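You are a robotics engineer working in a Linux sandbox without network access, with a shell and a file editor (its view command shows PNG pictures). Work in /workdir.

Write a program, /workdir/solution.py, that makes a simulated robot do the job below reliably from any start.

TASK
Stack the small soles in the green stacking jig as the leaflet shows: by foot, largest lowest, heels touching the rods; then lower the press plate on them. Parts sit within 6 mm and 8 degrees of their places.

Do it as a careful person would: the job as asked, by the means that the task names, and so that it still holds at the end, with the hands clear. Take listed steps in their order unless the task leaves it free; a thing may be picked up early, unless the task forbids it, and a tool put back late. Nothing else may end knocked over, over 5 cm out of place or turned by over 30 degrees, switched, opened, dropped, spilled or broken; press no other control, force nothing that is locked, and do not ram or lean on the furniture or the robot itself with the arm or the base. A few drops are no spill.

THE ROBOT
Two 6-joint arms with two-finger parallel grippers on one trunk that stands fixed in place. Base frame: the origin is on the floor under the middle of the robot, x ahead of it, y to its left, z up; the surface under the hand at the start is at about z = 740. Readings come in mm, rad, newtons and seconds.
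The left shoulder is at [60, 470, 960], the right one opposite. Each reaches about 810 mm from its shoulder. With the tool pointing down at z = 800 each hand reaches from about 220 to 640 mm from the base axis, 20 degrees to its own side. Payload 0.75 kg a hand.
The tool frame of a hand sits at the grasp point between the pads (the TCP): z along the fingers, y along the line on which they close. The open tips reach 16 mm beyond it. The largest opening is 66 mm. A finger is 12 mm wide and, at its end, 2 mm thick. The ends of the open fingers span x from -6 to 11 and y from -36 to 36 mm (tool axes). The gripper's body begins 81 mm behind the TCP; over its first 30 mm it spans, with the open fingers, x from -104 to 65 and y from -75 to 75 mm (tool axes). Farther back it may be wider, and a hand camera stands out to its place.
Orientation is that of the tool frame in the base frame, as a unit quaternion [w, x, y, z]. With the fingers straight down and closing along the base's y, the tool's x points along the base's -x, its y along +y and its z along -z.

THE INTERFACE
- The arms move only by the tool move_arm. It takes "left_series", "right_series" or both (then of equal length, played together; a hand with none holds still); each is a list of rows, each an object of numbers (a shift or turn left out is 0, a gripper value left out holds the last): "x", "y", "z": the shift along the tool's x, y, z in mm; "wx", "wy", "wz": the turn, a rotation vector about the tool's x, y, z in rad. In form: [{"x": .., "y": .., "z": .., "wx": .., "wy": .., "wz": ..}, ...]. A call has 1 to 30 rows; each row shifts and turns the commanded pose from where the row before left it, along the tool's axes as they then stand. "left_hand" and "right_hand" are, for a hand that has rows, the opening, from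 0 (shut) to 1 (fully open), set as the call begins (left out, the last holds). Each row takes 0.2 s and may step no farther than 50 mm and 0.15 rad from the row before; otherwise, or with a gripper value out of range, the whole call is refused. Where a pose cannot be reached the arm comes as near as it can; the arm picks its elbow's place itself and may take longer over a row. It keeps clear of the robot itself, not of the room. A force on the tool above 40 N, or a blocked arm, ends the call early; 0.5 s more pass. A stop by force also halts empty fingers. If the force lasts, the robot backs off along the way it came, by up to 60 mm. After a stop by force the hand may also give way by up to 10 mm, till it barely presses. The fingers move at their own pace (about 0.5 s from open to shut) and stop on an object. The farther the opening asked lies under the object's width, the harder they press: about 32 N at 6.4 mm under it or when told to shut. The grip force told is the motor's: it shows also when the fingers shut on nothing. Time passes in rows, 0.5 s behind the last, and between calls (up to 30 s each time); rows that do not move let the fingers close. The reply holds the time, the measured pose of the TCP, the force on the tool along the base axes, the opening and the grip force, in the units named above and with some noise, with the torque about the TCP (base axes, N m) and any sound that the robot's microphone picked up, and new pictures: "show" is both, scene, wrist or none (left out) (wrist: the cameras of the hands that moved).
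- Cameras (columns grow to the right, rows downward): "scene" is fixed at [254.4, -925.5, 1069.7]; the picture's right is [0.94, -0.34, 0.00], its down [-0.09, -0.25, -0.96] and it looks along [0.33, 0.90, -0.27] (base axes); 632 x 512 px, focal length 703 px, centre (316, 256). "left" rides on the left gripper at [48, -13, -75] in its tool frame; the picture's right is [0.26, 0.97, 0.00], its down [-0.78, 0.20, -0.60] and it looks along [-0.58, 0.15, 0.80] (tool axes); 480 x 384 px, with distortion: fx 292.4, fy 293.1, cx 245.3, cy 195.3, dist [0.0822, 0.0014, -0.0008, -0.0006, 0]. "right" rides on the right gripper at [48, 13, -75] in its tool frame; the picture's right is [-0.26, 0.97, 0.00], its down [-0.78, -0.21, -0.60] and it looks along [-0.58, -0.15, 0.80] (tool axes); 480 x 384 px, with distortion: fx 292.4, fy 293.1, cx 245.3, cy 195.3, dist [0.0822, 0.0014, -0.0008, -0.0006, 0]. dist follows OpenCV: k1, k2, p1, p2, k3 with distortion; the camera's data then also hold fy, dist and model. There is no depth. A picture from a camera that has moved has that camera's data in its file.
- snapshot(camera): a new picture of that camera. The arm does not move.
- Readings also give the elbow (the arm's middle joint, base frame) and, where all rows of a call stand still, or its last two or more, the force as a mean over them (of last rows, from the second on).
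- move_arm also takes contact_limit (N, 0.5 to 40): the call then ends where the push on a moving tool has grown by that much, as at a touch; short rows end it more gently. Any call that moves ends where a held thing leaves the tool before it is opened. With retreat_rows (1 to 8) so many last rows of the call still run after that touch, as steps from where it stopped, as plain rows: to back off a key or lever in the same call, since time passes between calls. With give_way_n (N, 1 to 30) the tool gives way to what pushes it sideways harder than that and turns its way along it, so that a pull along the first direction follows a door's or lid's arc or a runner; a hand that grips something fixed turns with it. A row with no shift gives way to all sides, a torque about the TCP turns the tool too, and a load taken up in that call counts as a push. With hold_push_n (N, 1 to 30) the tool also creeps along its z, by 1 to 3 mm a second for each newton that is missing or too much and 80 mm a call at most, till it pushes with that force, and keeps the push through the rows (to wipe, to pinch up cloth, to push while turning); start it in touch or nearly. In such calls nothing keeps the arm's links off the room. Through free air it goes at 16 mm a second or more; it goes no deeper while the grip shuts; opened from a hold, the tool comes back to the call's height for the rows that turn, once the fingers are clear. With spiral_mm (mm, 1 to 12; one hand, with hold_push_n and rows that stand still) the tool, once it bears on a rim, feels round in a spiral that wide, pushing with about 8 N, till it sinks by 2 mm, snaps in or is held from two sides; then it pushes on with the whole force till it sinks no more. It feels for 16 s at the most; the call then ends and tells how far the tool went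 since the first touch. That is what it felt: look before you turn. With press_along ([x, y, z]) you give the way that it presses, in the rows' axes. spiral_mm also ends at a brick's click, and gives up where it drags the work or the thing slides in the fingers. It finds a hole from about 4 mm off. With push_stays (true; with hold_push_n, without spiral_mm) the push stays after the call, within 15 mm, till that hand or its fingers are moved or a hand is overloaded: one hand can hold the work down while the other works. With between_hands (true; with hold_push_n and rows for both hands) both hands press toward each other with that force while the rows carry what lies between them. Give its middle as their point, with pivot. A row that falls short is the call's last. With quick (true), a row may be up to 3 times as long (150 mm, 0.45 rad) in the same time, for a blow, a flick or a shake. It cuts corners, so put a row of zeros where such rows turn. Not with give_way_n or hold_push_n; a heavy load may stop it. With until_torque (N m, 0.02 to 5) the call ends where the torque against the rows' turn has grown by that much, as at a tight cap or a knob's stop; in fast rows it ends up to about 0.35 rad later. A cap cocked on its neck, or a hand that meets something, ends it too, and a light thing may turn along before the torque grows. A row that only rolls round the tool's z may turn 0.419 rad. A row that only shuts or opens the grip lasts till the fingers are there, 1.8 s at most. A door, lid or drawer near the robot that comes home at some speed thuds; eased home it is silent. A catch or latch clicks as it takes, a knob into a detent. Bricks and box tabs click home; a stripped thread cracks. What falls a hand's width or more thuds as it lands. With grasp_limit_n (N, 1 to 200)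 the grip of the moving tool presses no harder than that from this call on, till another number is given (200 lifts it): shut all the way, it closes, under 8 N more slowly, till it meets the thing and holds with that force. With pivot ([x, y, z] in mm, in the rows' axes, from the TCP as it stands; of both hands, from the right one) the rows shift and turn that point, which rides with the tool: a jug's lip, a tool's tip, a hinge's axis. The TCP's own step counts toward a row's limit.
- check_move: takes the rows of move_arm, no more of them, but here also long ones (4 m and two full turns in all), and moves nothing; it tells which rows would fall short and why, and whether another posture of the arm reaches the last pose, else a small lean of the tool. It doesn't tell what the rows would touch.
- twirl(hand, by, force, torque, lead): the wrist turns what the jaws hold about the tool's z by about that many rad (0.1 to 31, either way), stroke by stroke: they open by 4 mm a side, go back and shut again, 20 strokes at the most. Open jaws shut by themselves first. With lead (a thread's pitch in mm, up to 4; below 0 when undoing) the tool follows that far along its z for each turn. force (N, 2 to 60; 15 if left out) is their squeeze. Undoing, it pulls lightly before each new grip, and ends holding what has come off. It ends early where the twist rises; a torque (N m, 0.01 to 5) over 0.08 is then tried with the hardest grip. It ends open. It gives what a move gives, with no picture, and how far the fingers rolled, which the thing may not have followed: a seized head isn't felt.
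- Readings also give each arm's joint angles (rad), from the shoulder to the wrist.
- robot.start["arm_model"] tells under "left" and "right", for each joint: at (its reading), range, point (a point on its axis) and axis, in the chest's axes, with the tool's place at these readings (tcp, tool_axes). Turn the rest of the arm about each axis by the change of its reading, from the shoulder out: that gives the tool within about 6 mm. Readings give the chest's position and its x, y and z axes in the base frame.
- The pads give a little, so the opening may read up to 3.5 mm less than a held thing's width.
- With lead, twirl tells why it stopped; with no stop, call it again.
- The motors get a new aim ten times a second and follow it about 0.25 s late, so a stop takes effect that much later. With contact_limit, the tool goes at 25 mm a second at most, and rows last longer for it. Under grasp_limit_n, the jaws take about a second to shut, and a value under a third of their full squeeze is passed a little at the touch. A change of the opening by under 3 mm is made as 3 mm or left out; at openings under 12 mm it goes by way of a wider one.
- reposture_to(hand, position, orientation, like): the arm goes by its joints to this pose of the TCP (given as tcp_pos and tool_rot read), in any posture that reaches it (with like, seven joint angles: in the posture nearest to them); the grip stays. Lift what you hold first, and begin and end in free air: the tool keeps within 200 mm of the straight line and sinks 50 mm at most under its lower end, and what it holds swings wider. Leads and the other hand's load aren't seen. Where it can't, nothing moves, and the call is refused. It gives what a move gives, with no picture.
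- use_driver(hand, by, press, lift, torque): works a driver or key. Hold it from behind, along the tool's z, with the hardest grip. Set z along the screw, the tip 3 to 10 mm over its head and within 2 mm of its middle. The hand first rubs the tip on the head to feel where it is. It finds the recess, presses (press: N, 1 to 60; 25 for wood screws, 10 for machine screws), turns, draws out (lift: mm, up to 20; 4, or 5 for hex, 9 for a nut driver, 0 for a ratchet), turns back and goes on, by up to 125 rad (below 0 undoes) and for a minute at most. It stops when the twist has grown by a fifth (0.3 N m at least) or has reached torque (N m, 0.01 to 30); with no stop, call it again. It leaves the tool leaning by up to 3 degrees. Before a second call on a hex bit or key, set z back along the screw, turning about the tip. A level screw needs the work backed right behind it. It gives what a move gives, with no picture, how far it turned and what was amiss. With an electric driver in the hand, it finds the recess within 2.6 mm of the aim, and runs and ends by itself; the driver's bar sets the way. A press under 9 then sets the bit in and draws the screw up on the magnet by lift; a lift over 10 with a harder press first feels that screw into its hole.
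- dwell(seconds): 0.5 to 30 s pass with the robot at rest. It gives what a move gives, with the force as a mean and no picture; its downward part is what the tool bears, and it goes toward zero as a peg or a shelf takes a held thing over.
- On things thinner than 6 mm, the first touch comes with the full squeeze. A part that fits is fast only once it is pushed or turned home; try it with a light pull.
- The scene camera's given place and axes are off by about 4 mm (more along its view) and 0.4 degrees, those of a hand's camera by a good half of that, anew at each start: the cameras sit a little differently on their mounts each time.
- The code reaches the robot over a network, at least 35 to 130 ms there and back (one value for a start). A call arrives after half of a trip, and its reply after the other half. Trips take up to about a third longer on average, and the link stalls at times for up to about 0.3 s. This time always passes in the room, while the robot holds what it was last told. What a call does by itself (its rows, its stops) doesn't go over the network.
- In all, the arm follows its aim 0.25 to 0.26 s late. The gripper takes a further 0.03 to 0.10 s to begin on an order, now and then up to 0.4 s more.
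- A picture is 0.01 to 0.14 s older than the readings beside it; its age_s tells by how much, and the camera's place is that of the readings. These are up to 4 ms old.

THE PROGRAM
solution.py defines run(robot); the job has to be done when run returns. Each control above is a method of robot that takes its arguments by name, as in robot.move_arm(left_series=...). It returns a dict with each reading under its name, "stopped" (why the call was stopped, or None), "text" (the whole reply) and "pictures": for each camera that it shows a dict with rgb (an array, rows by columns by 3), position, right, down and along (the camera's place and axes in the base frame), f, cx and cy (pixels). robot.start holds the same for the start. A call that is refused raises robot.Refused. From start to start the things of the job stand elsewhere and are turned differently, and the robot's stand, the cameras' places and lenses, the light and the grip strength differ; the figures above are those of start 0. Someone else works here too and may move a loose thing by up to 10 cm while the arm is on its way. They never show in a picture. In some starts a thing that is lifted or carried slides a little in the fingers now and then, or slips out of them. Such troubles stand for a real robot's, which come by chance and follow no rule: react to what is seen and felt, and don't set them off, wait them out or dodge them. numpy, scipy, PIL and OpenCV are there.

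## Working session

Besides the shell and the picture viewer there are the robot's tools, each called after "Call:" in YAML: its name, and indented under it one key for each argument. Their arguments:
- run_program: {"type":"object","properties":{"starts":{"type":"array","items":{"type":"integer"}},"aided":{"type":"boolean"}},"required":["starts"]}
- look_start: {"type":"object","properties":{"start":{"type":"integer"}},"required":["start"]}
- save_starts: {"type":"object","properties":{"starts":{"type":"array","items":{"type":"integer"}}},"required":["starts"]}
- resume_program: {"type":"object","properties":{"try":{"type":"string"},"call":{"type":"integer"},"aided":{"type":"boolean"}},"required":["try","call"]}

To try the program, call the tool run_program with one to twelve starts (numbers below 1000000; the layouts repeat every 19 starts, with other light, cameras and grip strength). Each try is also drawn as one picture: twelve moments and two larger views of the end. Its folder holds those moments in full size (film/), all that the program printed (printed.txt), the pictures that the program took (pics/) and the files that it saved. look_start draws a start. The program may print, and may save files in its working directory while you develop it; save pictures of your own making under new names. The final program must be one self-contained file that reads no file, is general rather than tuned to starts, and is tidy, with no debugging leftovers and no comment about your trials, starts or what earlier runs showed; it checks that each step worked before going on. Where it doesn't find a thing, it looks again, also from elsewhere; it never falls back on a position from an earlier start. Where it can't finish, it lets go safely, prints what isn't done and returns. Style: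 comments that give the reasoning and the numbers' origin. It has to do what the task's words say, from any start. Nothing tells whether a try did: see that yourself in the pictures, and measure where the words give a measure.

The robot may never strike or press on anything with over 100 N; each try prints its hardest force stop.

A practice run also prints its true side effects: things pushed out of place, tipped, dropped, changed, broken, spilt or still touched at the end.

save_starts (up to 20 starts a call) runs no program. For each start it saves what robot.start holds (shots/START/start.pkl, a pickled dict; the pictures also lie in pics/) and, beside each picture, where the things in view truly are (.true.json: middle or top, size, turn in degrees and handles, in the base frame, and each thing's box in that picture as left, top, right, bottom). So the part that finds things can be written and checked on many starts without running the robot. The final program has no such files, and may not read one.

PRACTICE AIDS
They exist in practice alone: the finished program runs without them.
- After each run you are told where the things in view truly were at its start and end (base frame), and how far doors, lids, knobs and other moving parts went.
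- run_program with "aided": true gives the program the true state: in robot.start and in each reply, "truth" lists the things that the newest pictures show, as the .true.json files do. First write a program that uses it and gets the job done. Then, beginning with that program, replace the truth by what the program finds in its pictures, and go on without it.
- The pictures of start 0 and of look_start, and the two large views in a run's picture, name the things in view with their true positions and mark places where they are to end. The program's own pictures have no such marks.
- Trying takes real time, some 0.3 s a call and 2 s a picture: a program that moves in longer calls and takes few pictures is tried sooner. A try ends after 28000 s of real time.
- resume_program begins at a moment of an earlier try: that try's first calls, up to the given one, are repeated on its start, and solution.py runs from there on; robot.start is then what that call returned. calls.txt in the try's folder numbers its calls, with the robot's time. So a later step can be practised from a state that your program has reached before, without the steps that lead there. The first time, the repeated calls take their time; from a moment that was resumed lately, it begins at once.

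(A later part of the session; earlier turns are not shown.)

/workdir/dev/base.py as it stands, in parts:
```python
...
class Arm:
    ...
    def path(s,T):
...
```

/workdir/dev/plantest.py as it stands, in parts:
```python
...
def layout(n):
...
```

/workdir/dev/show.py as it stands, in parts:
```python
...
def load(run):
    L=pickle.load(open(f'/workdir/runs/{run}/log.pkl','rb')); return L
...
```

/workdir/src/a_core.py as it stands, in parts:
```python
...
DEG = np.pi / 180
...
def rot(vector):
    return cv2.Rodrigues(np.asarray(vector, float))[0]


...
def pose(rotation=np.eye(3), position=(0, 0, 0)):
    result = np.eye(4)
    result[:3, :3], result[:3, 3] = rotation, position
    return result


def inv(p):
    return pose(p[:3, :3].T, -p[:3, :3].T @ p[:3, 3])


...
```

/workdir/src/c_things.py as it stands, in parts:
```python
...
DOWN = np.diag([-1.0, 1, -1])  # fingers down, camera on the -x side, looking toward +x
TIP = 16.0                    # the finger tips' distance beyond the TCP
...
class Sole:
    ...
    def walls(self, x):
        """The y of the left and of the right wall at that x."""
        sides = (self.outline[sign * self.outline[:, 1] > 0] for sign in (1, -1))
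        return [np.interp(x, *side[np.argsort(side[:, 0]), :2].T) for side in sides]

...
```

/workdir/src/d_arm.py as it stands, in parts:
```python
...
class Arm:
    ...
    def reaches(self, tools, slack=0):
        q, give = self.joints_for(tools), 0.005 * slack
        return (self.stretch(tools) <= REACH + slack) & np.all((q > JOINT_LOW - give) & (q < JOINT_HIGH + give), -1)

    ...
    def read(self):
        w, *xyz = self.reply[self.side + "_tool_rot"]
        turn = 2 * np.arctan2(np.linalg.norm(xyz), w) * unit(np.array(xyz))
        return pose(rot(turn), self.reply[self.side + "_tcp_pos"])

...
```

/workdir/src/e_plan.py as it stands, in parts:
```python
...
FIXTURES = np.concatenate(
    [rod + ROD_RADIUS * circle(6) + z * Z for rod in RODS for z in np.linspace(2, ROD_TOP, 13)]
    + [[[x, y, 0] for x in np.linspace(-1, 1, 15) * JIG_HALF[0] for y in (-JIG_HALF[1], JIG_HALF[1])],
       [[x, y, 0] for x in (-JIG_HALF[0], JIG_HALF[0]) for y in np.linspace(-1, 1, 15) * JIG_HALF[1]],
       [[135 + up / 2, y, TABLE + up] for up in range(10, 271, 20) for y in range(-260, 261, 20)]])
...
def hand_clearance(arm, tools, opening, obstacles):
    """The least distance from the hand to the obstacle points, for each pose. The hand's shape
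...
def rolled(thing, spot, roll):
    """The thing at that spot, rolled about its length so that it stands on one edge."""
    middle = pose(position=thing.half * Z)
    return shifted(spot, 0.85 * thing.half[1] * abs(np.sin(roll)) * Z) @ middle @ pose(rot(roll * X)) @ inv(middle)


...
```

```bash
cd /workdir && sed -n 73,135p runs/016_start0/trace.txt | cut -c1-220
```

```text
 58   118       mv r travel [  41. -222.  132.] miss [ 1.5 -1.5 -0.3] [ 0.2 -0.1 -0.1] F [0.8, 0.7, 1.2] o 66.0 st494
 59   118    fit track green-dot left sole v25 n131 s0.94 sc103 (23.2 -202.9 -5.3 y0.0 r1.9 p-0.5) d(-0.0 0.7 -0.2 y-0.1 r1.9 p-0.4) true(24 -203 -5.5 y0 t0)
 59   118 PLAN green-dot left sole right F x-22 lean0/0 roll0 relay(-192.0 -15.0 -14.0 y-90.0 r0.0 p-0.0)
 60   122       mv r travel [   1. -203.   76.] miss [ 0.5  1.6 -0.1] [ 0.  -0.1  0.2] F [0.3, 1.2, 1.0] o 66.0 st534
 62   123    fit track green-dot left sole v26 n74 s1.00 sc65 (22.7 -202.4 -5.6 y0.2 r1.7 p-0.3) d(-0.5 0.5 -0.3 y0.2 r-0.1 p0.1) true(24 -203 -5.5 y0 t0)
 63   125       mv r pick [   1. -202.   39.] miss [ 0.3 -0.4  0.9] [-0.3 -0.1 -0.1] F [0.0, 0.3, 1.2] o 66.0 st531
 64   125    fit track green-dot left sole v27 n76 s0.99 sc67 (22.4 -202.6 -5.8 y0.3 r1.5 p-0.0) d(-0.3 -0.2 -0.2 y0.1 r-0.2 p0.3) true(24 -203 -5.5 y0 t0)
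 65   126       mv r pick [   0. -202.   39.] miss [0.7 2.  1.6] [ 0.2 -0.  -0.1] F [-4.1, -2.8, 0.3] o 66.0 st532
 66   127       mv r settle [   0. -202.   39.] miss [-0.6 -2.1 -2. ] [-0.2  0.3  0.1] F [1.0, 1.1, 1.1] o 66.0 st532
 67   128       mv r settle [   0. -202.   39.] miss [ 1.4 -0.7 -0.6] [ 0.1 -0.3 -0. ] F [1.6, 0.3, -2.2] o 66.0 st532
 68   129       mv r settle [   0. -202.   39.] miss [ 1.  -0.2 -0.2] [ 0.2 -0.2 -0. ] F [3.2, 1.5, -1.3] o 66.0 st532
 69   131       mv r pick [   0. -202.   15.] miss [-1.7 -1.1  1.4] [-0.1  0.3 -0.1] F [0.8, 0.0, 1.5] o 66.0 st531
 70   132       mv r settle [   0. -202.   15.] miss [1.9 1.  0.6] [ 0.2 -0.2 -0.2] F [1.0, 0.7, 1.0] o 66.0 st531
 71   133       mv r settle [   0. -202.   15.] miss [-3.3 -1.2 -2.2] [-0.4  0.3  0. ] F [7.0, 1.6, -1.7] o 66.0 st531
 73   136       mv r pick [   0. -202.   60.] miss [ 1.  -0.3 -0.6] [-0.   0.1  0.2] F [1.4, 0.5, -2.8] o 35.2 st534
 74   136    fit regard green-dot left sole v28 n50 s0.98 sc42 (27.2 -203.0 40.7 y1.5 r1.4 p-0.4) d(4.8 0.5 2.1 y1.0 r-0.3 p-0.5) true(29 -203 40.5 y1 t2)
 75   142       mv r travel [-191.   12.   35.] miss [-2.2 -0.  -0.5] [-0.2  0.1 -0.1] F [-0.7, -1.0, 1.3] o 35.2 st532
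 76   142    fit regard green-dot left sole v29 n44 s0.88 sc36 (-194.5 -14.8 15.4 y-90.6 r0.1 p-0.2) d(0.0 0.2 -0.2 y-0.6 r0.1 p-0.3) true(-195 -16 14.5 y-91 t0)
 77   143       mv r lay [-192.   11.   15.] miss [1.5 1.4 1.1] [ 0.3 -0.3 -0. ] F [-0.1, 0.1, 1.3] o 35.2 st531
 78   145       mv r lay [-192.   11.    3.] miss [0.8 0.1 2.5] [ 0.1 -0.  -0. ] F [-0.1, 0.9, 4.1] o 35.5 st531
 80   149       mv r let_go [-192.   10.   62.] miss [ 2.1  1.2 -1.3] [-0.1  0.2  0. ] F [0.4, 0.6, -2.0] o 66.0 st534
 81   151       mv r travel [-180.  -75.  109.] miss [-0.  -1.2  0.4] [ 0.1 -0.1 -0.3] F [4.0, 4.0, -1.6] o 66.0 st481
 82   151    fit track green-dot left sole v30 n120 s0.86 sc96 (-192.3 -15.4 -14.7 y-90.2 r0.6 p0.4) d(0.4 -0.3 -0.7 y-0.2 r0.6 p0.4) true(-192 -16 -14.5 y-90 t0)
 82   151    fit level green-dot left sole v30 n125 s0.89 sc91 (-192.4 -15.3 -14.5 y-90.1 r0.0 p0.0) d(-0.1 -0.1 0.2 y0.0 r-0.6 p-0.4) true(-192 -16 -14.5 y-90 t0)
 82   151 PLAN green-dot left sole left F x-7 lean20/0 roll0 goal
 83   157       mv r park [-254. -386.  266.] miss [-0.6  0.7  0.6] [-0.2  0.2  0.2] F [3.0, 0.5, 0.3] o 66.0 st347
 84   162       mv l travel [-192.   -3.   68.] miss [-2.5 -2.5 -1. ] [ 0.   0.1 -0.4] F [1.1, -0.9, 0.5] o 66.0 st529
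 86   164    fit track green-dot left sole v31 n112 s1.00 sc87 (-192.9 -15.2 -15.1 y-90.0 r0.1 p0.1) d(-0.1 -0.5 -0.6 y0.1 r0.1 p0.1) true(-192 -16 -14.5 y-90 t0)
 87   166       mv l pick [-192.   -3.   31.] miss [-0.3 -0.3  0.1] [ 0.1  0.2 -0.2] F [-0.2, -0.1, 1.9] o 66.0 st526
 88   166    fit track green-dot left sole v32 n99 s0.94 sc79 (-192.9 -14.7 -15.2 y-90.1 r0.2 p-0.1) d(-0.5 -0.0 -0.1 y-0.1 r0.1 p-0.1) true(-192 -16 -14.5 y-90 t0)
 89   167       mv l pick [-192.   -2.   31.] miss [-1.1  0.8 -3. ] [ 0.2  0.  -0.1] F [2.4, -4.0, -1.6] o 66.0 st525
 90   168       mv l settle [-192.   -2.   31.] miss [-0.5 -0.1  1.1] [-0.1 -0.1  0.1] F [-0.3, -0.5, -2.9] o 66.0 st525
 91   169       mv l pick [-192.   -2.    7.] miss [ 1.1 -1.2  4.7] [-0.5 -0.4  0. ] F [-1.4, 2.3, 1.8] o 66.0 st526
 92   170       mv l settle [-192.   -2.    7.] miss [0.3 0.8 0.3] [-0.1  0.1  0. ] F [-1.4, 2.7, 1.1] o 66.0 st526
 94   174       mv l pick [-192.   -2.   52.] miss [-0.5  2.4 -5. ] [ 0.4  0.5 -0. ] F [0.9, 0.2, -3.0] o 35.8 st526
 95   174    fit regard green-dot left sole v33 n45 s0.87 sc36 (-194.2 -32.1 26.3 y-93.0 r0.9 p-0.4) d(19.9 -0.8 1.4 y-2.9 r1.2 p-0.8) true(-194 -33 27.5 y-93 t1)
 96   177       mv l travel [-192.   17.   37.] miss [-0.1  1.7  0.8] [-0.1 -0.2 -0.1] F [-0.1, -0.1, 1.1] o 35.8 st513
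 97   177    fit regard green-dot left sole v34 n47 s0.90 sc40 (-191.3 -13.3 16.8 y-90.0 r0.8 p0.4) d(-0.0 0.1 -0.1 y-0.0 r0.5 p0.3) true(-191 -14 18.5 y-90 t0)
 98   178       mv l lay [-192.   17.   17.] miss [ 0.4 -1.1  0.1] [ 0.2 -0.1  0.5] F [-2.8, 3.7, 1.1] o 35.8 st513
 99   180       mv l lay [-192.   17.    5.] miss [-0.  -1.8  0.9] [-0.3 -0.  -0.3] F [-0.7, -1.1, 4.1] o 35.8 st513
101   184       mv l let_go [-192.   15.   66.] miss [ 0.3 -1.2 -1.3] [ 0.   0.  -0.3] F [-0.8, -0.1, -3.1] o 65.8 st516
102   186       mv l travel [-217.  -10.  120.] miss [-3.  -1.3 -1.1] [0.2 0.3 0. ] F [2.1, -5.4, -1.3] o 65.8 st467
103   186    fit track green-dot left sole v35 n138 s0.99 sc116 (-192.5 -17.9 -15.1 y-90.0 r-0.7 p-0.2) d(2.9 -0.5 -1.1 y-0.0 r-0.7 p-0.2) true(-192 -19 -14.5 y-90 t0)
103   186    fit level green-dot left sole v35 n137 s0.98 sc115 (-192.3 -18.0 -15.2 y-90.0 r-0.0 p-0.0) d(0.1 0.2 -0.1 y0.0 r0.7 p0.2) true(-192 -19 -14.5 y-90 t0)
103   186 PLAN green-dot left sole left F x-7 lean20/0 roll0 goal
104   189       mv l travel [-192.   -6.   67.] miss [3.2 1.4 3.9] [-0.1 -0.4 -0.1] F [0.8, -0.5, 1.4] o 65.8 st531
106   191    fit track green-dot left sole v36 n111 s1.00 sc87 (-192.5 -17.5 -15.3 y-90.0 r0.1 p0.1) d(-0.4 -0.2 -0.0 y0.1 r0.1 p0.1) true(-192 -19 -14.5 y-90 t0)
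107   192       mv l pick [-192.   -5.   31.] miss [-0.1 -0.   2. ] [-0.  -0.1 -0. ] F [1.2, -1.3, 1.4] o 65.8 st529
108   192    fit track green-dot left sole v37 n99 s0.94 sc77 (-192.5 -17.0 -15.3 y-90.0 r0.1 p-0.0) d(-0.5 0.0 -0.0 y-0.1 r0.1 p-0.1) true(-192 -19 -14.5 y-90 t0)
109   194       mv l pick [-192.   -5.   31.] miss [-0.4 -0.5 -0.7] [0.1 0.  0.1] F [1.1, -1.7, 2.4] o 65.8 st528
110   195       mv l pick [-192.   -5.    7.] miss [-0.9  1.  -2.2] [0.4 0.2 0.1] F [-0.1, 1.8, 2.4] o 65.8 st528
112   199       mv l pick [-192.   -5.   52.] miss [-1.8 -1.1 -1.1] [-0.2  0.4 -0.3] F [-0.4, 0.9, -3.3] o 35.5 st529
113   199    fit regard green-dot left sole v38 n48 s0.91 sc36 (-194.5 -37.6 32.1 y-90.9 r0.2 p-0.7) d(19.1 -0.1 3.0 y-0.6 r0.4 p-0.6) true(-194 -38 33.5 y-91 t0)
114   201       mv l travel [-191.   16.   35.] miss [ 3.6  0.7 -0.4] [-0.4 -0.6  0.5] F [0.8, -1.5, 1.4] o 35.5 st513
115   201    fit regard green-dot left sole v39 n53 s1.00 sc42 (-187.3 -14.3 16.0 y-89.6 r2.0 p-0.1) d(-0.0 0.4 0.0 y-0.0 r1.3 p0.1) true(-187 -15 16.5 y-90 t0)
116   202       mv l lay [-191.   16.   15.] miss [-0.6 -0.4  1.6] [-0.1 -0.4 -0.2] F [-2.0, 2.9, 1.3] o 35.5 st515
117   204       mv l lay [-191.   16.    3.] miss [ 1.1 -2.   1.7] [-0.2 -0.1 -0.5] F [-2.3, 2.5, 2.1] o 35.5 st515
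119   208       mv l let_go [-189.   13.   65.] miss [-0.4  0.1 -0.9] [ 0.4  0.4 -0.1] F [1.4, -0.3, -3.1] o 66.0 st520
120   210       mv l travel [-217.  -10.  120.] miss [-1.5 -0.3  0. ] [-0.2  0.3  0.1] F [3.3, -4.8, -0.8] o 66.0 st467
121   210    fit track green-dot left sole v40 n139 s0.99 sc115 (-191.8 -18.3 -14.9 y-90.1 r-0.7 p-0.2) d(3.3 0.2 -0.9 y-0.1 r-0.7 p-0.2) true(-191 -19 -14.5 y-90 t0)
121   210    fit level green-dot left sole v40 n137 s0.98 sc114 (-191.6 -18.3 -15.0 y-90.1 r-0.0 p-0.0) d(0.1 0.2 -0.1 y0.0 r0.7 p0.2) true(-191 -19 -14.5 y-90 t0)
121   210 PLAN green-dot left sole left F x-7 lean20/0 roll0 goal
122   212       mv l travel [-191.   -6.   67.] miss [1.1 1.6 2.2] [-0.4 -0.2 -0. ] F [1.2, -1.3, 0.8] o 66.0 st532
```

```bash
cd /workdir && sed -n 256,300p runs/016_start1/trace.txt | cut -c1-220
```

```text
256   441    fit level blue-dot left sole v82 n134 s0.96 sc105 (-17.7 53.3 36.2 y-0.6 r-0.0 p-0.0) d(-0.0 0.1 -0.1 y-0.0 r0.3 p0.3) true(-17 53 37.5 y-1 t0)
257   444       mv l travel [-129.  250.  137.] miss [-0.4 -0.4 -0.2] [-0.1 -0.  -0.1] F [0.4, -0.8, 1.3] o 66.1 st380
258   444    fit search press plate v83 n124 s0.84 sc120 (-468.7 42.4 -15.7 y-22.7 r9.8 p-28.0) d(0.0 0.0 0.0 y0.0 r-0.0 p-0.0) true(-170 -405 -4.0 y-173 t14)
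258   444    fit track blue-dot right sole v83 n134 s0.96 sc114 (-149.3 243.5 -6.0 y-90.7 r1.3 p-0.1) d(0.5 0.3 -0.1 y0.1 r1.3 p-0.0) true(-150 244 -5.5 y-91 t0)
258   444 PLAN blue-dot right sole left F x-18 lean30/0 roll0 goal
260   457       mv l travel [-150.  270.   76.] miss [-0.4 -0.8  1.8] [-0.  -0.2  0.1] F [0.9, -0.3, 2.0] o 66.1 st286
262   459    fit track blue-dot right sole v84 n119 s1.00 sc98 (-148.8 244.0 -6.0 y-90.9 r1.3 p-0.1) d(-0.6 0.5 -0.1 y-0.2 r0.1 p-0.1) true(-150 244 -5.5 y-91 t0)
263   460       mv l pick [-150.  271.   40.] miss [-0.1 -0.  -1.2] [-0.1  0.2  0.1] F [0.0, 0.2, 1.4] o 60.0 st283
264   460    fit track blue-dot right sole v85 n100 s0.95 sc88 (-148.8 243.8 -5.7 y-91.0 r1.4 p-0.1) d(0.3 0.0 0.3 y-0.0 r0.0 p-0.0) true(-150 244 -5.5 y-91 t0)
265   461       mv l pick [-150.  270.   40.] miss [-1.1  1.7 -2.1] [0.3 0.6 0. ] F [0.9, -1.0, -2.7] o 60.0 st283
266   462       mv l settle [-150.  270.   40.] miss [ 0.4 -0.3  0.5] [ 0.1 -0.1  0. ] F [2.8, 0.0, -3.2] o 60.0 st283
267   464       mv l pick [-150.  270.   16.] miss [ 0.9 -0.9 -0.3] [-0.2 -0.7 -0.3] F [0.9, -0.2, 0.6] o 60.0 st283
269   468       mv l pick [-150.  270.   61.] miss [-0.4  0.3 -1.1] [0.1 0.4 0.2] F [-1.1, 0.5, -2.9] o 29.0 st284
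270   468    fit regard blue-dot right sole v86 n50 s0.96 sc45 (-149.5 235.3 41.8 y-90.9 r0.4 p-1.0) d(8.6 -0.2 3.6 y-0.1 r-0.6 p-0.8) true(-150 236 41.5 y-90 t1)
273   484       mv l travel [-26. -54.  82.] miss [-1.5  1.4 -1.6] [-0.   0.3  0.1] F [-3.9, 6.4, -0.7] o 29.0 st592
274   484    fit regard blue-dot right sole v87 n50 s0.96 sc44 (6.7 -52.3 61.0 y0.1 r0.3 p0.6) d(-0.2 -0.1 -0.2 y0.0 r0.4 p0.4) true(7 -52 60.5 y0 t2)
275   485       mv l stack [-54. -54.  64.] miss [12.4  2.   9.7] [-1.4 -0.8  1.2] F [7.4, -10.3, 0.5] o 29.0 st575
276   487       mv l settle [-54. -54.  64.] miss [12.   3.1  9.6] [-1.5 -1.   2. ] F [9.1, -7.3, 9.4] o 29.3 st575
277   488       mv l settle [-54. -54.  64.] miss [11.9  3.   9.7] [-1.5 -1.   2. ] F [12.8, -9.9, 12.5] o 29.3 st575
278   489       mv l settle [-54. -54.  64.] miss [11.8  2.8  9.6] [-1.7 -1.   1.8] F [18.1, -13.6, 14.0] o 29.6 st575
279   490       mv l settle [-54. -54.  64.] miss [11.7  2.6  9.6] [-1.8 -0.9  1.8] F [21.5, -17.2, 16.7] o 29.6 st575
280   491       mv l settle [-54. -54.  64.] miss [10.9  3.6  9.6] [-1.5 -0.8  1.9] F [21.5, -13.1, 21.3] o 29.6 st575
281   491    fit regard blue-dot right sole v88 n46 s0.88 sc35 (-8.2 -49.7 58.6 y2.3 r-2.4 p-5.9) d(-0.1 -0.2 3.3 y0.3 r-0.9 p-5.1) true(-7 -47 55.5 y2 t1)
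282   493       mv l stack [-53. -53.  65.] miss [4.6 4.  5.3] [-0.4 -0.4  1.4] F [17.8, -6.5, 19.8] o 29.6 st577
283   494       mv l settle [-53. -53.  65.] miss [4.5 3.6 5.2] [-0.1 -0.2  0.7] F [17.7, -4.6, 22.1] o 29.3 st577
284   495       mv l settle [-53. -53.  65.] miss [5.  3.  5.4] [-0.1 -0.2  0.5] F [17.7, -4.9, 25.2] o 29.3 st577
285   496 TROUBLE the left arm stopped: stopped in row 2 (left hand): the force on the tool passed its limit at 40 N (the readings are from after the stop); the commanded pose is now the measured one
285   496       mv l settle [-53. -53.  65.] miss [5.1 3.7 6.8] [-0.6 -0.5 -0. ] F [-3.1, 6.4, 0.0] o 29.0 st577
287   500       mv l recover [-47. -50. 122.] miss [ 0.2 -0.9 -7.5] [ 0.6  0.5 -0.1] F [-0.4, -0.6, -3.1] o 29.0 st581
288   500    fit regard blue-dot right sole v89 n40 s0.77 sc35 (-14.1 -51.8 92.5 y-0.6 r-2.5 p5.6) d(-0.3 0.2 -3.6 y-0.1 r0.5 p5.7) true(-11 -50 92.5 y1 t6)
289   502       mv l travel [-27. -54.  82.] miss [ 0.3 -0.8  1.2] [-0.  -0.2  0.2] F [-0.4, -0.4, 2.1] o 29.0 st589
290   502    fit regard blue-dot right sole v90 n51 s0.98 sc45 (9.2 -53.9 64.7 y0.1 r-0.2 p-0.6) d(0.0 0.1 0.2 y-0.1 r0.0 p-0.3) true(12 -53 64.5 y1 t1)
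291   504       mv l stack [-54. -54.  64.] miss [11.2  4.1  8.7] [-1.4 -1.   1.7] F [9.6, -10.8, 1.4] o 29.0 st575
292   504       mv l settle [-54. -54.  64.] miss [10.9  4.3  8.9] [-0.7 -0.6  1.1] F [1.3, 7.0, 8.1] o 28.7 st575
293   506       mv l settle [-54. -54.  64.] miss [10.9  3.9  8.8] [-1.  -0.6  1.1] F [3.9, 5.2, 14.9] o 29.0 st575
294   506       mv l settle [-54. -54.  64.] miss [10.8  3.7  8.8] [-1.1 -0.6  1.1] F [10.6, -3.6, 19.8] o 29.0 st575
295   507       mv l settle [-54. -54.  64.] miss [10.5  3.7  8.6] [-1.5 -0.7  1.7] F [14.8, -10.1, 21.0] o 29.0 st575
296   508       mv l settle [-54. -54.  64.] miss [10.5  3.9  8.9] [-1.4 -0.9  1.7] F [11.2, 1.4, 18.7] o 29.3 st575
297   508    fit regard blue-dot right sole v91 n48 s0.92 sc39 (-8.6 -49.4 54.5 y1.8 r-1.5 p-0.8) d(0.1 0.1 -0.1 y0.0 r0.0 p0.1) true(-6 -46 54.5 y3 t1)
298   510       mv l stack [-55. -54.  64.] miss [10.6  3.9  9. ] [-0.8 -0.8  1.7] F [11.8, 3.7, 22.3] o 29.0 st575
299   511 TROUBLE the left arm stopped: stopped in row 2 (left hand): the force on the tool passed its limit at 40 N (the readings are from after the stop); the commanded pose is now the measured one
299   511       mv l settle [-55. -54.  64.] miss [10.7  3.9 10.4] [-1.1 -1.   1.5] F [-3.0, 7.0, 0.4] o 29.0 st575
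301   514       mv l recover [-44. -50. 125.] miss [ 0.1 -0.2 -8.4] [ 0.7  0.4 -0.3] F [0.2, -0.1, -3.5] o 29.0 st580
302   514    fit regard blue-dot right sole v92 n52 s1.00 sc44 (-7.9 -49.8 98.4 y0.9 r-0.7 p-0.4) d(-0.0 -0.1 -0.2 y-0.1 r-0.1 p0.3) true(-6 -48 98.5 y2 t1)
303   516       mv l travel [-27. -54.  82.] miss [0.8 1.6 0.5] [-0.3  0.2  0.3] F [0.0, 0.3, 0.0] o 29.0 st590
```

```bash
cd /workdir && cat dev/show.py dev/common.py | head -90; cat > dev/slides.py <<'E'
import sys,pickle,numpy as np
sys.path.insert(0,'/workdir')
exec(''.join(open(f'/workdir/src/{f}').read() for f in ('a_core.py','b_jig.py','c_things.py')))
np.set_printoptions(precision=1,suppress=True,linewidth=170)
for run in sys.argv[1:]:
    L=pickle.load(open(f'/workdir/runs/{run}/log.pkl','rb')); prev=None; n=0
    for e in L['log']:
        if e['k']!='fit': continue
        if e['who']=='regard' and prev!='regard' and 'sole' in e['name']:
            v=L['views'][e['view']]; a=inv(e['start'])@v['tool']; b=inv(e['pose'])@v['tool']
            def d(t):
                z=t[:3,2]; tip=t[:3,3]+16*z
                return 'tip x%6.1f z%5.1f lean%5.1f'%(tip[0],tip[2],np.degrees(np.arctan2(z[0],-z[2])))
            print(run,e['name'][:16].ljust(16),v['side'][0],d(a),' -> ',d(b),'open',v['opening'],'share %.2f'%e['share']); n+=1
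            if n>11: break
        prev=e['who']
E
python3 dev/slides.py 015_start8 015_start1 016_start1 016_start0 016_start10 016_start11
```

```text
exec(open('/workdir/dev/common.py').read())
def load(run):
    L=pickle.load(open(f'/workdir/runs/{run}/log.pkl','rb')); return L
def getview(L,i):
    d=L['views'][i]; d['rgb']=cv2.imdecode(d['png'],1); v=mkview(d); v.tool=d['tool']; v.hide_fingers(d['tool'],d['opening']); v.id=i; return v
THINGS={t.name:t for t in [Sole(c,f) for c in SIZES for f in(1,-1)]+[Plate()]}
def truepose(L,i,name):
    T=L['views'][i]['truth']; j=next(v['truth']['stacking jig'] for v in L['views'][i::-1]+L['views'] if 'stacking jig' in v['truth'])
    if name not in T: return None
    t=T[name]; c=np.array(t['centre'])-np.r_[j['centre'][:2],754]
    return flat_pose(c[0],c[1],c[2]-(17 if name=='press plate' else 9.5),(t['yaw']+90)*DEG)
def overlay(L,i,scale=1,gain=1.3):
    v=getview(L,i); sets=[]
    for e in L['log']:
        if e['k']=='fit' and e['view']==i and e['who']!='search' and e['name']!='jig':
            t=THINGS[e['name']]; t.squash=1
            if e['who']=='regard' and hasattr(t,'walls'): t.pinch(inv(v.tool)@e['start'],v.opening)
            E=t.edge*[1,getattr(t,'squash',1),1]
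            sets=[(v.project(apply(e['start'],E)),(0,0,255)),(v.project(apply(e['pose'],E)),(255,0,0))]
    v.rgb=np.clip(v.rgb*gain,0,255).astype(np.uint8)
    return draw(v,sets,scale)
if __name__=='__main__':
    L=load(sys.argv[1]); ids=list(map(int,sys.argv[2:]))
    sheet([overlay(L,i,1.5 if len(ids)<=6 else 1) for i in ids],'/workdir/v/a.png',cols=2 if len(ids)<=4 else 3,labels=ids)
import sys,pickle; sys.path.insert(0,'/workdir/dev')
from sheet import *
import glob
for f in sorted(glob.glob('/workdir/src/[a-y]_*.py')): exec(compile(open(f).read(),f,'exec'))
np.set_printoptions(precision=2,suppress=True,linewidth=170)
def mkview(d):
    P=d['pose']; v=View(dict(rgb=d['rgb'],f=d['focal'][0],fy=d['focal'][1],cx=d['centre'][0],cy=d['centre'][1],dist=d['dist'],right=P[:3,0],down=P[:3,1],along=P[:3,2],position=P[:3,3]))
    v.d=d; v.side=d.get('side'); v.opening=d.get('opening'); v.mount=d.get('mount'); return v
def darkmask(v):
    dark=(cv2.GaussianBlur(v.rgb.max(2),(0,0),1)<0.3*np.percentile(v.rgb.max(2),80)).astype(np.uint8)
    dark=cv2.morphologyEx(dark,cv2.MORPH_OPEN,np.ones((9,9),np.uint8))
    v.usable&=cv2.dilate(dark,np.ones((9,9),np.uint8))==0
def draw(v,sets,scale=2,crop=None):
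    im=cv2.resize(v.rgb,None,fx=scale,fy=scale,interpolation=cv2.INTER_CUBIC)
    for uv,col in sets:
        for p in uv:
            if abs(p).max()<5000: cv2.circle(im,tuple(np.round(((p+.5)*scale-.5)*8).astype(int).tolist()),8,col,-1,cv2.LINE_AA,3)
    return im
def fingermask(v,side=None,opening=None,mount=None):
    tool=v.pose@inv(v.mount); m=np.zeros(v.usable.shape,np.uint8); o=v.opening/2
    for s in(1,-1):
        P=np.array([[x*w,s*(o+y*t),z] for z,w,t in((16,6,2),(-45,26,24)) for x in(1,-1) for y in(0,1)])
        P=np.concatenate([P[:4]+(P[4:]-P[:4])*t for t in np.linspace(0,1,6)])
        cv2.fillConvexPoly(m,cv2.convexHull(np.clip(v.project(apply(tool,P)),-3000,3000).astype(np.int32)),1)
    v.usable&=cv2.dilate(m,np.ones((15,15),np.uint8))==0
015_start8 green-dot left s r tip x -21.9 z  5.5 lean  5.0  ->  tip x -25.9 z  3.7 lean  4.6 open 35.1 share 0.96
015_start8 green-dot left s l tip x -21.9 z  5.0 lean -0.0  ->  tip x -22.3 z  4.8 lean  0.3 open 36.0 share 1.00
015_start8 green-dot right  l tip x -21.9 z  5.0 lean  0.0  ->  tip x -21.4 z  5.2 lean  0.0 open 36.1 share 0.98
015_start8 red-dot left sol r tip x -20.2 z  5.0 lean  0.0  ->  tip x -21.8 z  5.0 lean  0.7 open 33.2 share 0.95
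015_start8 red-dot left sol l tip x -20.2 z  5.0 lean -0.0  ->  tip x -18.5 z  4.4 lean  0.4 open 33.2 share 1.00
015_start8 red-dot right so l tip x -20.2 z  5.0 lean  0.0  ->  tip x -20.7 z  5.5 lean  0.4 open 33.2 share 0.98
015_start8 blue-dot left so l tip x -18.5 z  6.6 lean-15.0  ->  tip x -17.1 z  6.8 lean-15.0 open 30.4 share 0.87
015_start8 blue-dot right s l tip x -18.5 z  5.0 lean  0.0  ->  tip x -16.2 z  4.9 lean  0.8 open 30.5 share 0.90
015_start8 yellow-dot left  l tip x -16.8 z  5.0 lean  0.0  ->  tip x -15.3 z  4.3 lean  1.1 open 27.4 share 0.95
015_start8 yellow-dot right r tip x -11.0 z  7.1 lean 20.0  ->  tip x -23.2 z  5.3 lean 16.3 open 26.5 share 0.96
015_start1 green-dot left s r tip x -21.9 z  5.0 lean  0.0  ->  tip x -22.2 z  5.7 lean  0.1 open 36.0 share 0.96
015_start1 green-dot left s l tip x -21.9 z  5.0 lean  0.0  ->  tip x -21.0 z  4.8 lean  0.5 open 36.0 share 0.98
015_start1 green-dot right  l tip x  -6.7 z  7.1 lean 20.0  ->  tip x -14.9 z  4.9 lean 24.6 open 36.8 share 0.58
016_start1 green-dot left s r tip x -21.9 z  5.0 lean  0.0  ->  tip x -22.8 z  5.1 lean  0.6 open 36.2 share 0.98
016_start1 green-dot left s l tip x -21.9 z  5.0 lean  0.0  ->  tip x -21.3 z  4.5 lean  0.8 open 36.5 share 1.00
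016_start1 green-dot right  l tip x  -6.7 z  7.1 lean 20.0  ->  tip x  -6.8 z 10.0 lean  5.4 open 35.7 share 0.49
016_start1 green-dot right  r tip x -21.9 z  5.5 lean  5.0  ->  tip x -24.9 z  3.9 lean  4.8 open 35.7 share 0.94
016_start1 red-dot left sol r tip x -20.2 z  6.0 lean 10.0  ->  tip x -27.7 z  4.0 lean  8.8 open 31.9 share 0.85
016_start1 red-dot left sol l tip x -20.2 z  5.0 lean -0.0  ->  tip x -21.2 z  6.0 lean  0.8 open 33.9 share 1.00
016_start1 red-dot right so l tip x  -6.2 z  7.1 lean 20.0  ->  tip x -12.3 z 12.4 lean 15.9 open 34.8 share 0.73
016_start1 blue-dot left so l tip x -18.5 z  6.0 lean-10.0  ->  tip x -18.7 z  6.7 lean-10.3 open 30.2 share 0.89
016_start1 blue-dot right s l tip x -18.5 z  8.0 lean 30.0  ->  tip x -27.1 z  4.8 lean 29.2 open 29.0 share 0.96
016_start0 green-dot left s r tip x -21.9 z  5.0 lean -0.0  ->  tip x -26.7 z  3.1 lean -0.5 open 35.2 share 0.98
016_start0 green-dot left s l tip x  -6.7 z  7.1 lean 20.0  ->  tip x -26.6 z  6.0 lean 19.2 open 35.8 share 0.87
016_start0 green-dot left s l tip x  -6.7 z  7.1 lean 20.0  ->  tip x -25.8 z  4.3 lean 19.4 open 35.5 share 0.91
016_start0 green-dot left s l tip x  -6.7 z  7.1 lean 20.0  ->  tip x -18.3 z  7.8 lean 20.0 open 36.5 share 0.88
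016_start0 green-dot left s l tip x  -6.7 z  7.1 lean 20.0  ->  tip x -27.1 z  4.8 lean 19.4 open 35.2 share 0.96
016_start0 green-dot left s l tip x  -6.7 z  7.1 lean 20.0  ->  tip x -28.2 z  5.2 lean 18.9 open 35.2 share 0.92
016_start0 green-dot left s l tip x  -6.7 z  7.1 lean 20.0  ->  tip x -25.9 z  4.8 lean 18.5 open 35.2 share 0.91
016_start0 green-dot left s l tip x  -6.7 z  7.1 lean 20.0  ->  tip x -18.3 z  8.7 lean 20.7 open 36.5 share 0.86
016_start0 green-dot left s l tip x  -6.7 z  7.1 lean 20.0  ->  tip x -14.1 z  9.3 lean 21.9 open 37.2 share 0.87
016_start0 green-dot left s l tip x  -6.7 z  7.1 lean 20.0  ->  tip x -28.0 z  4.4 lean 17.8 open 35.2 share 0.90
016_start0 green-dot left s l tip x  -6.7 z  7.1 lean 20.0  ->  tip x -26.3 z  6.8 lean 18.1 open 35.2 share 0.94
016_start0 green-dot left s l tip x  -6.7 z  7.1 lean 20.0  ->  tip x -26.6 z  3.2 lean 19.0 open 35.2 share 0.96
016_start10 green-dot left s r tip x -21.9 z  6.0 lean 10.0  ->  tip x -28.3 z  4.5 lean  9.7 open 34.9 share 1.00
016_start10 green-dot left s l tip x -21.9 z  5.0 lean  0.0  ->  tip x  -7.3 z 10.8 lean -7.9 open 36.1 share 0.59
016_start10 green-dot left s l tip x -21.9 z  5.0 lean  0.0  ->  tip x -20.5 z  3.4 lean  0.9 open 36.2 share 0.72
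016_start10 green-dot right  l tip x  -6.7 z  7.1 lean 20.0  ->  tip x -25.0 z  5.1 lean 20.4 open 36.0 share 0.96
016_start10 green-dot right  l tip x  -6.7 z  7.1 lean 20.0  ->  tip x -25.0 z  2.1 lean 19.7 open 35.6 share 0.91
016_start10 green-dot right  l tip x  -6.7 z  7.1 lean 20.0  ->  tip x -26.6 z  4.9 lean 16.8 open 35.0 share 0.93
016_start10 green-dot right  l tip x  -6.7 z  7.1 lean 20.0  ->  tip x -25.0 z  7.1 lean 20.3 open 35.8 share 0.96
016_start10 green-dot right  l tip x  -6.7 z  7.1 lean 20.0  ->  tip x  -5.0 z  9.9 lean  9.6 open 36.1 share 0.58
016_start10 green-dot right  l tip x  -6.7 z  7.1 lean 20.0  ->  tip x -24.7 z  5.6 lean 20.0 open 35.8 share 0.90
016_start10 green-dot right  l tip x  -6.7 z  7.1 lean 20.0  ->  tip x -25.4 z  3.6 lean 20.5 open 36.0 share 0.89
016_start10 green-dot right  l tip x  -6.7 z  7.1 lean 20.0  ->  tip x  -1.2 z 13.9 lean  2.4 open 36.5 share 0.59
016_start10 green-dot right  l tip x  -6.7 z  7.1 lean 20.0  ->  tip x -25.5 z  5.1 lean 18.5 open 35.2 share 0.92
016_start11 green-dot left s r tip x -21.9 z  5.0 lean -0.0  ->  tip x -22.1 z  4.9 lean  0.7 open 35.9 share 0.98
016_start11 green-dot left s l tip x -21.9 z  5.0 lean -0.0  ->  tip x -20.9 z  5.2 lean  0.8 open 36.1 share 0.77
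016_start11 green-dot right  l tip x  -6.7 z  7.1 lean 20.0  ->  tip x  -4.1 z 15.8 lean -0.2 open 35.0 share 0.43
016_start11 green-dot right  r tip x -21.9 z  6.0 lean 10.0  ->  tip x -24.9 z  7.6 lean 10.9 open 35.2 share 0.82
016_start11 red-dot left sol r tip x -31.1 z  8.9 lean 40.0  ->  tip x -31.3 z  9.1 lean 38.8 open 31.5 share 0.98
```

```bash
cd /workdir && cat dev/plantest.py; python3 - <<'E'
import json,glob
for n in range(19):
    f=glob.glob(f'/workdir/shots/{n}/pics/*scene*.true.json')
    if not f: print(n,'none'); continue
    T=json.load(open(f[0])); T=T if isinstance(T,list) else T.get('things',T)
    j=[t for t in T if 'jig' in t['name']][0]
    print(n,j['centre'][:2],j['yaw'],' '.join('%s%s(%d,%d,%d,t%s)'%(t['name'][0],t['name'].split()[1][0].upper(),t['centre'][0]-j['centre'][0],t['centre'][1]-j['centre'][1],t['yaw']+90,t.get('tilt')) for t in T if 'sole' in t['name'] and 'dot' in t['name'] or 'press plate'==t['name']))
E
```

```text
exec(open('/workdir/dev/common.py').read())
import json,time
class R: pass
def layout(n):
    T={}
    for f in sorted(glob.glob(f'/workdir/shots/{n}/pics/*.true.json')):
        for t in json.load(open(f))['things']: T[t['name']]=t
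    r=R(); r.start=pickle.load(open(f'/workdir/shots/{n}/start.pkl','rb'))
    j=np.array(T['stacking jig']['centre'][:2]+[754.]); arms=[Arm(r,s) for s in('left','right')]
    for a in arms: a.base=pose(position=-j)
    things=[Sole(c,f) for c in SIZES for f in(1,-1)]+[Plate()]
    for t in things:
        c=np.array(T[t.name]['centre'])-j; t.pose=flat_pose(c[0],c[1],c[2]-(17 if t is things[-1] else 9.5),(T[t.name]['yaw']+90)*DEG)
    return j,arms,things
def desc(t,g):
    z=g.tool[:3,2]; tip=g.tool[:3,3]+16*z
    if isinstance(t,Plate): return 'az%d l%d'%(np.arctan2(g.tool[1,0],g.tool[0,0])/DEG,np.arccos(-z[2])/DEG+.5)
    return '%s x%d l%d'%('F' if g.tool[0,0]>0 else 'U',tip[0],round(np.arctan2(z[0],-z[2])/DEG))
if __name__=='__main__':
  for n in map(int,sys.argv[1:]):
    j,arms,things=layout(n); t0=time.time(); out=[]
    for t in things:
        obs=np.concatenate([FIXTURES]+[apply(o.pose,o.body) for o in things if o is not t]); s=(t.name[0]+t.name.split()[1][0].upper())+':'
        for leg in range(4):
            try: arm,g,roll,spot=plan(t,arms,obs)
            except Trouble as e: s+=' FAIL'; t.pose=t.goal; break
            c,r=rate(arm,t,[g],spot,obs); c0,_=rate(arm,t,[g],t.pose,obs,True)
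            s+=' %s[%s%s%s c%d,%d]'%(arm.side[0],desc(t,g),' pr%d'%round(roll/DEG) if roll else '',' r%d'%round(r[0]/DEG) if r[0] else '',c0[0],c[0]); t.pose=spot
            if spot is t.goal: break
            s+='(%d,%d,%d)'%(*spot[:2,3],yaw_of(spot)/DEG)
        out.append(s)
    print(n,j[:2],'%.0fs'%(time.time()-t0)); print('  '+' | '.join(out))
0 [540.0, -30.0] -90.0 rR(30,430,126,t7) yL(38,291,-1,t0) gR(24,203,1,t0) bL(-84,296,89,t0) gL(24,-203,0,t0) yR(39,-291,3,t0) rL(33,-399,179,t0) bR(-150,242,-88,t0) pP(-131,-285,-2,t0)
1 [490.0, 20.0] -90.0 rR(27,375,3,t0) yL(40,285,-4,t0) gR(22,197,-2,t0) bL(-82,295,86,t0) gL(-65,-214,172,t0) yR(33,-300,14,t0) rL(35,-391,6,t0) bR(-150,244,269,t0) pP(-170,-405,187,t14)
2 [490.0, -30.0] -90.0 rR(21,385,4,t0) yL(81,308,2,t0) gR(19,207,-1,t0) bL(-87,303,87,t0) gL(59,-173,-1,t0) yR(30,-290,5,t0) rL(18,-380,-3,t0) bR(-181,246,-76,t0) pP(-117,-234,162,t5)
3 [540.0, 20.0] -90.0 rR(5,433,82,t6) yL(30,290,-4,t0) gR(12,202,-2,t0) bL(-92,300,86,t0) gL(12,-204,1,t0) yR(28,-291,4,t0) rL(15,-382,-4,t0) bR(-160,250,269,t0) pP(-152,-265,-11,t0)
4 [490.0, -80.0] -90.0 rR(41,411,139,t0) yL(30,290,-4,t0) gR(12,202,-2,t0) bL(-92,300,86,t0) gL(29,-191,0,t0) yR(43,-280,3,t0) rL(44,-406,162,t0) bR(-160,250,269,t0) pP(-187,-259,178,t12)
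5 [540.0, 20.0] -90.0 rR(23,382,2,t0) yL(33,291,-5,t0) gR(13,204,-3,t0) bL(-88,304,85,t0) gL(19,-197,-4,t0) yR(28,-286,-1,t0) rL(7,-375,-9,t0) bR(-157,255,268,t0) pP(-152,-330,189,t5)
6 [540.0, 20.0] -90.0 rR(18,380,3,t0) yL(30,290,-4,t0) gR(12,202,-2,t0) bL(-92,300,86,t0) gL(14,-189,3,t0) yR(33,-276,6,t0) rL(50,-387,214,t0) bR(-160,250,269,t0) pP(-137,-279,1,t0)
7 [490.0, 20.0] -90.0 rR(18,381,3,t0) yL(30,290,-4,t0) gR(12,203,-2,t0) bL(-92,300,86,t0) gL(16,-198,179,t0) yR(37,-316,9,t0) rL(32,-408,1,t0) bR(-160,250,269,t0) pP(-142,-349,14,t0)
8 [440.0, 120.0] -90.0 rR(-25,422,176,t0) yL(49,299,201,t0) gR(12,202,-2,t0) bL(-92,300,86,t0) gL(22,-207,7,t0) yR(47,-292,10,t0) rL(43,-384,2,t0) bR(-160,250,269,t0) pP(-122,-307,5,t0)
9 [490.0, 70.0] -90.0 rR(25,384,7,t0) yL(43,295,0,t0) gR(31,206,2,t0) bL(-80,297,90,t0) gL(10,-220,175,t0) yR(37,-305,4,t0) rL(23,-395,-4,t0) bR(-144,242,-87,t0) pP(-134,-381,15,t5)
10 [540.0, 70.0] -90.0 rR(19,372,2,t0) yL(30,281,-5,t0) gR(11,194,-3,t0) bL(-92,293,85,t0) gL(19,-207,4,t0) yR(40,-294,7,t0) rL(31,-385,-1,t0) bR(-214,223,-89,t11) pP(-178,-169,184,t5)
11 [490.0, 20.0] -90.0 rR(-8,428,92,t6) yL(40,290,-1,t0) gR(26,202,1,t0) bL(-82,295,89,t0) gL(19,-206,-2,t0) yR(30,-295,1,t0) rL(14,-409,28,t0) bR(-148,242,-88,t0) pP(-174,-129,-8,t5)
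12 [440.0, 120.0] -90.0 rR(28,388,6,t0) yL(45,298,-1,t0) gR(33,210,1,t0) bL(-77,301,89,t0) gL(25,-219,180,t0) yR(28,-320,0,t0) rL(9,-409,-8,t0) bR(-142,247,-88,t0) pP(-141,-305,-5,t0)
13 [490.0, 20.0] -90.0 rR(21,373,1,t0) yL(67,281,191,t0) gR(8,196,-4,t0) bL(-92,298,84,t0) gL(29,-227,-6,t0) yR(36,-316,-3,t0) rL(12,-404,-11,t0) bR(-162,250,267,t0) pP(-173,-377,194,t5)
14 [490.0, -30.0] -90.0 rR(18,380,3,t0) yL(30,290,-4,t0) gR(12,202,-2,t0) bL(-92,300,86,t0) gL(21,-187,177,t0) yR(31,-288,7,t0) rL(19,-409,-15,t0) bR(-160,250,269,t0) pP(-139,-293,2,t0)
15 [440.0, 20.0] -90.0 rR(33,375,-1,t0) yL(40,284,-8,t0) gR(16,198,-6,t0) bL(-81,302,82,t0) gL(-2,-210,11,t0) yR(30,-293,14,t0) rL(33,-384,6,t0) bR(-152,256,265,t0) pP(-138,-321,9,t0)
16 [540.0, -30.0] -90.0 rR(25,375,0,t0) yL(32,284,-7,t0) gR(9,198,-5,t0) bL(-89,302,83,t0) gL(17,-195,0,t0) yR(40,-277,-4,t0) rL(15,-373,-5,t0) bR(-160,256,266,t0) pP(-195,-309,176,t13)
17 [490.0, 20.0] -90.0 rR(36,416,76,t6) yL(44,274,-10,t0) gR(17,189,-8,t0) bL(-76,297,80,t0) gL(25,-199,4,t0) yR(45,-286,7,t0) rL(50,-394,153,t0) bR(-183,272,87,t16) pP(-125,-291,2,t0)
18 [490.0, 20.0] -90.0 rR(26,371,0,t0) yL(34,280,-7,t0) gR(11,194,-5,t0) bL(-87,297,83,t0) gL(12,-202,2,t0) yR(30,-290,5,t0) rL(33,-414,190,t0) bR(-158,251,266,t0) pP(-157,-384,153,t5)
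```

```bash
cd /workdir && cat > dev/feas.py <<'E'
src=open('/workdir/dev/plantest.py').read().split("if __name__")[0]; exec(src)
def grasp(t,x,lean,turn):
    upper,lower=t.walls(x); R=rot(-lean*DEG*Y)@rot(turn*Z)@DOWN
    tips=np.array([x,(upper+lower)/2,5+6*abs(np.sin(lean*DEG))]); return pose(R,tips-TIP*R[:,2]),upper-lower
for n in (0,3,10,4,2,1,8):
    j,arms,things=layout(n); print(n,j[:2])
    for t in things[:8]:
        s=''
        for arm in arms:
            res={}
            for R in (0,6,9,12,15,20):
                best=(-99,None)
                for roll in {R,-R}:
                    for lean in np.arange(-10,41,2.5):
                        for turn in (0,np.pi):
                            g,w=grasp(t,-0.17*t.length,lean,turn); T=rolled(t,t.goal,roll*DEG)@g
                            if not arm.reaches(T): continue
                            c=min(hand_clearance(arm,T,o,FIXTURES[:312]) for o in (0.68*w,0.85*w,w,min(66,w+12)))
                            if c>best[0]: best=(c,lean,turn>0)
                if best[1] is not None and best[0]>-5: s+=' %s%d:%.0f(l%.0f)'%(arm.side[0],R,best[0],best[1])
                if best[0]>14: break
        print('   ',t.name[:14].ljust(14),s)
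E
python3 dev/feas.py
```

```text
0 [540. -30.]Traceback (most recent call last):
  File "/workdir/dev/feas.py", line 18, in <module>
    c=min(hand_clearance(arm,T,o,FIXTURES[:312]) for o in (0.68*w,0.85*w,w,min(66,w+12)))
  File "/workdir/dev/feas.py", line 18, in <genexpr>
    c=min(hand_clearance(arm,T,o,FIXTURES[:312]) for o in (0.68*w,0.85*w,w,min(66,w+12)))
          ~~~~~~~~~~~~~~^^^^^^^^^^^^^^^^^^^^^^^^
  File "/workdir/src/e_plan.py", line 37, in hand_clearance
    fingers = box_distance(np.abs(x) - 6 - 20 * flare, np.abs(wide - np.reshape(opening, (-1, 1)) / 2 - half) - half,
                           np.abs(z + 30) - 46)
  File "/workdir/src/e_plan.py", line 21, in box_distance
    beyond = np.stack(beyond)
    raise ValueError('all input arrays must have the same shape')
ValueError: all input arrays must have the same shape
```

```bash
cd /workdir && sed -i 's/hand_clearance(arm,T,o,FIXTURES\[:312\]) for/hand_clearance(arm,T[None],o,FIXTURES[:312])[0] for/' dev/feas.py && python3 dev/feas.py
```

```text
0 [540. -30.]
    green-dot left  l6:6(l10) l9:11(l8) l12:15(l5) r20:3(l10)
    green-dot righ  r0:18(l2)
    red-dot left s  l0:-3(l15) l6:4(l10) l9:8(l8) l12:11(l5) l15:14(l2) r12:-4(l18) r15:-3(l15) r20:4(l10)
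    red-dot right   r0:17(l0)
    blue-dot left   l0:-4(l15) l6:5(l8) l9:9(l5) l12:13(l2) l15:16(l0) r12:-1(l18) r15:5(l12) r20:11(l8)
    blue-dot right  r0:13(l0) r6:19(l-5)
    yellow-dot lef  l0:2(l15) l6:8(l8) l9:10(l5) l12:12(l2) l15:14(l0) l20:18(l-5) r6:-3(l22) r9:-1(l20) r12:2(l15) r15:5(l12) r20:9(l8)
    yellow-dot rig  l20:-2(l30) r0:15(l-2)Traceback (most recent call last):
  File "/workdir/dev/feas.py", line 6, in <module>
    j,arms,things=layout(n); print(n,j[:2])
                  ~~~~~~^^^
  File "<string>", line 8, in layout
TypeError: 'int' object is not callable
```

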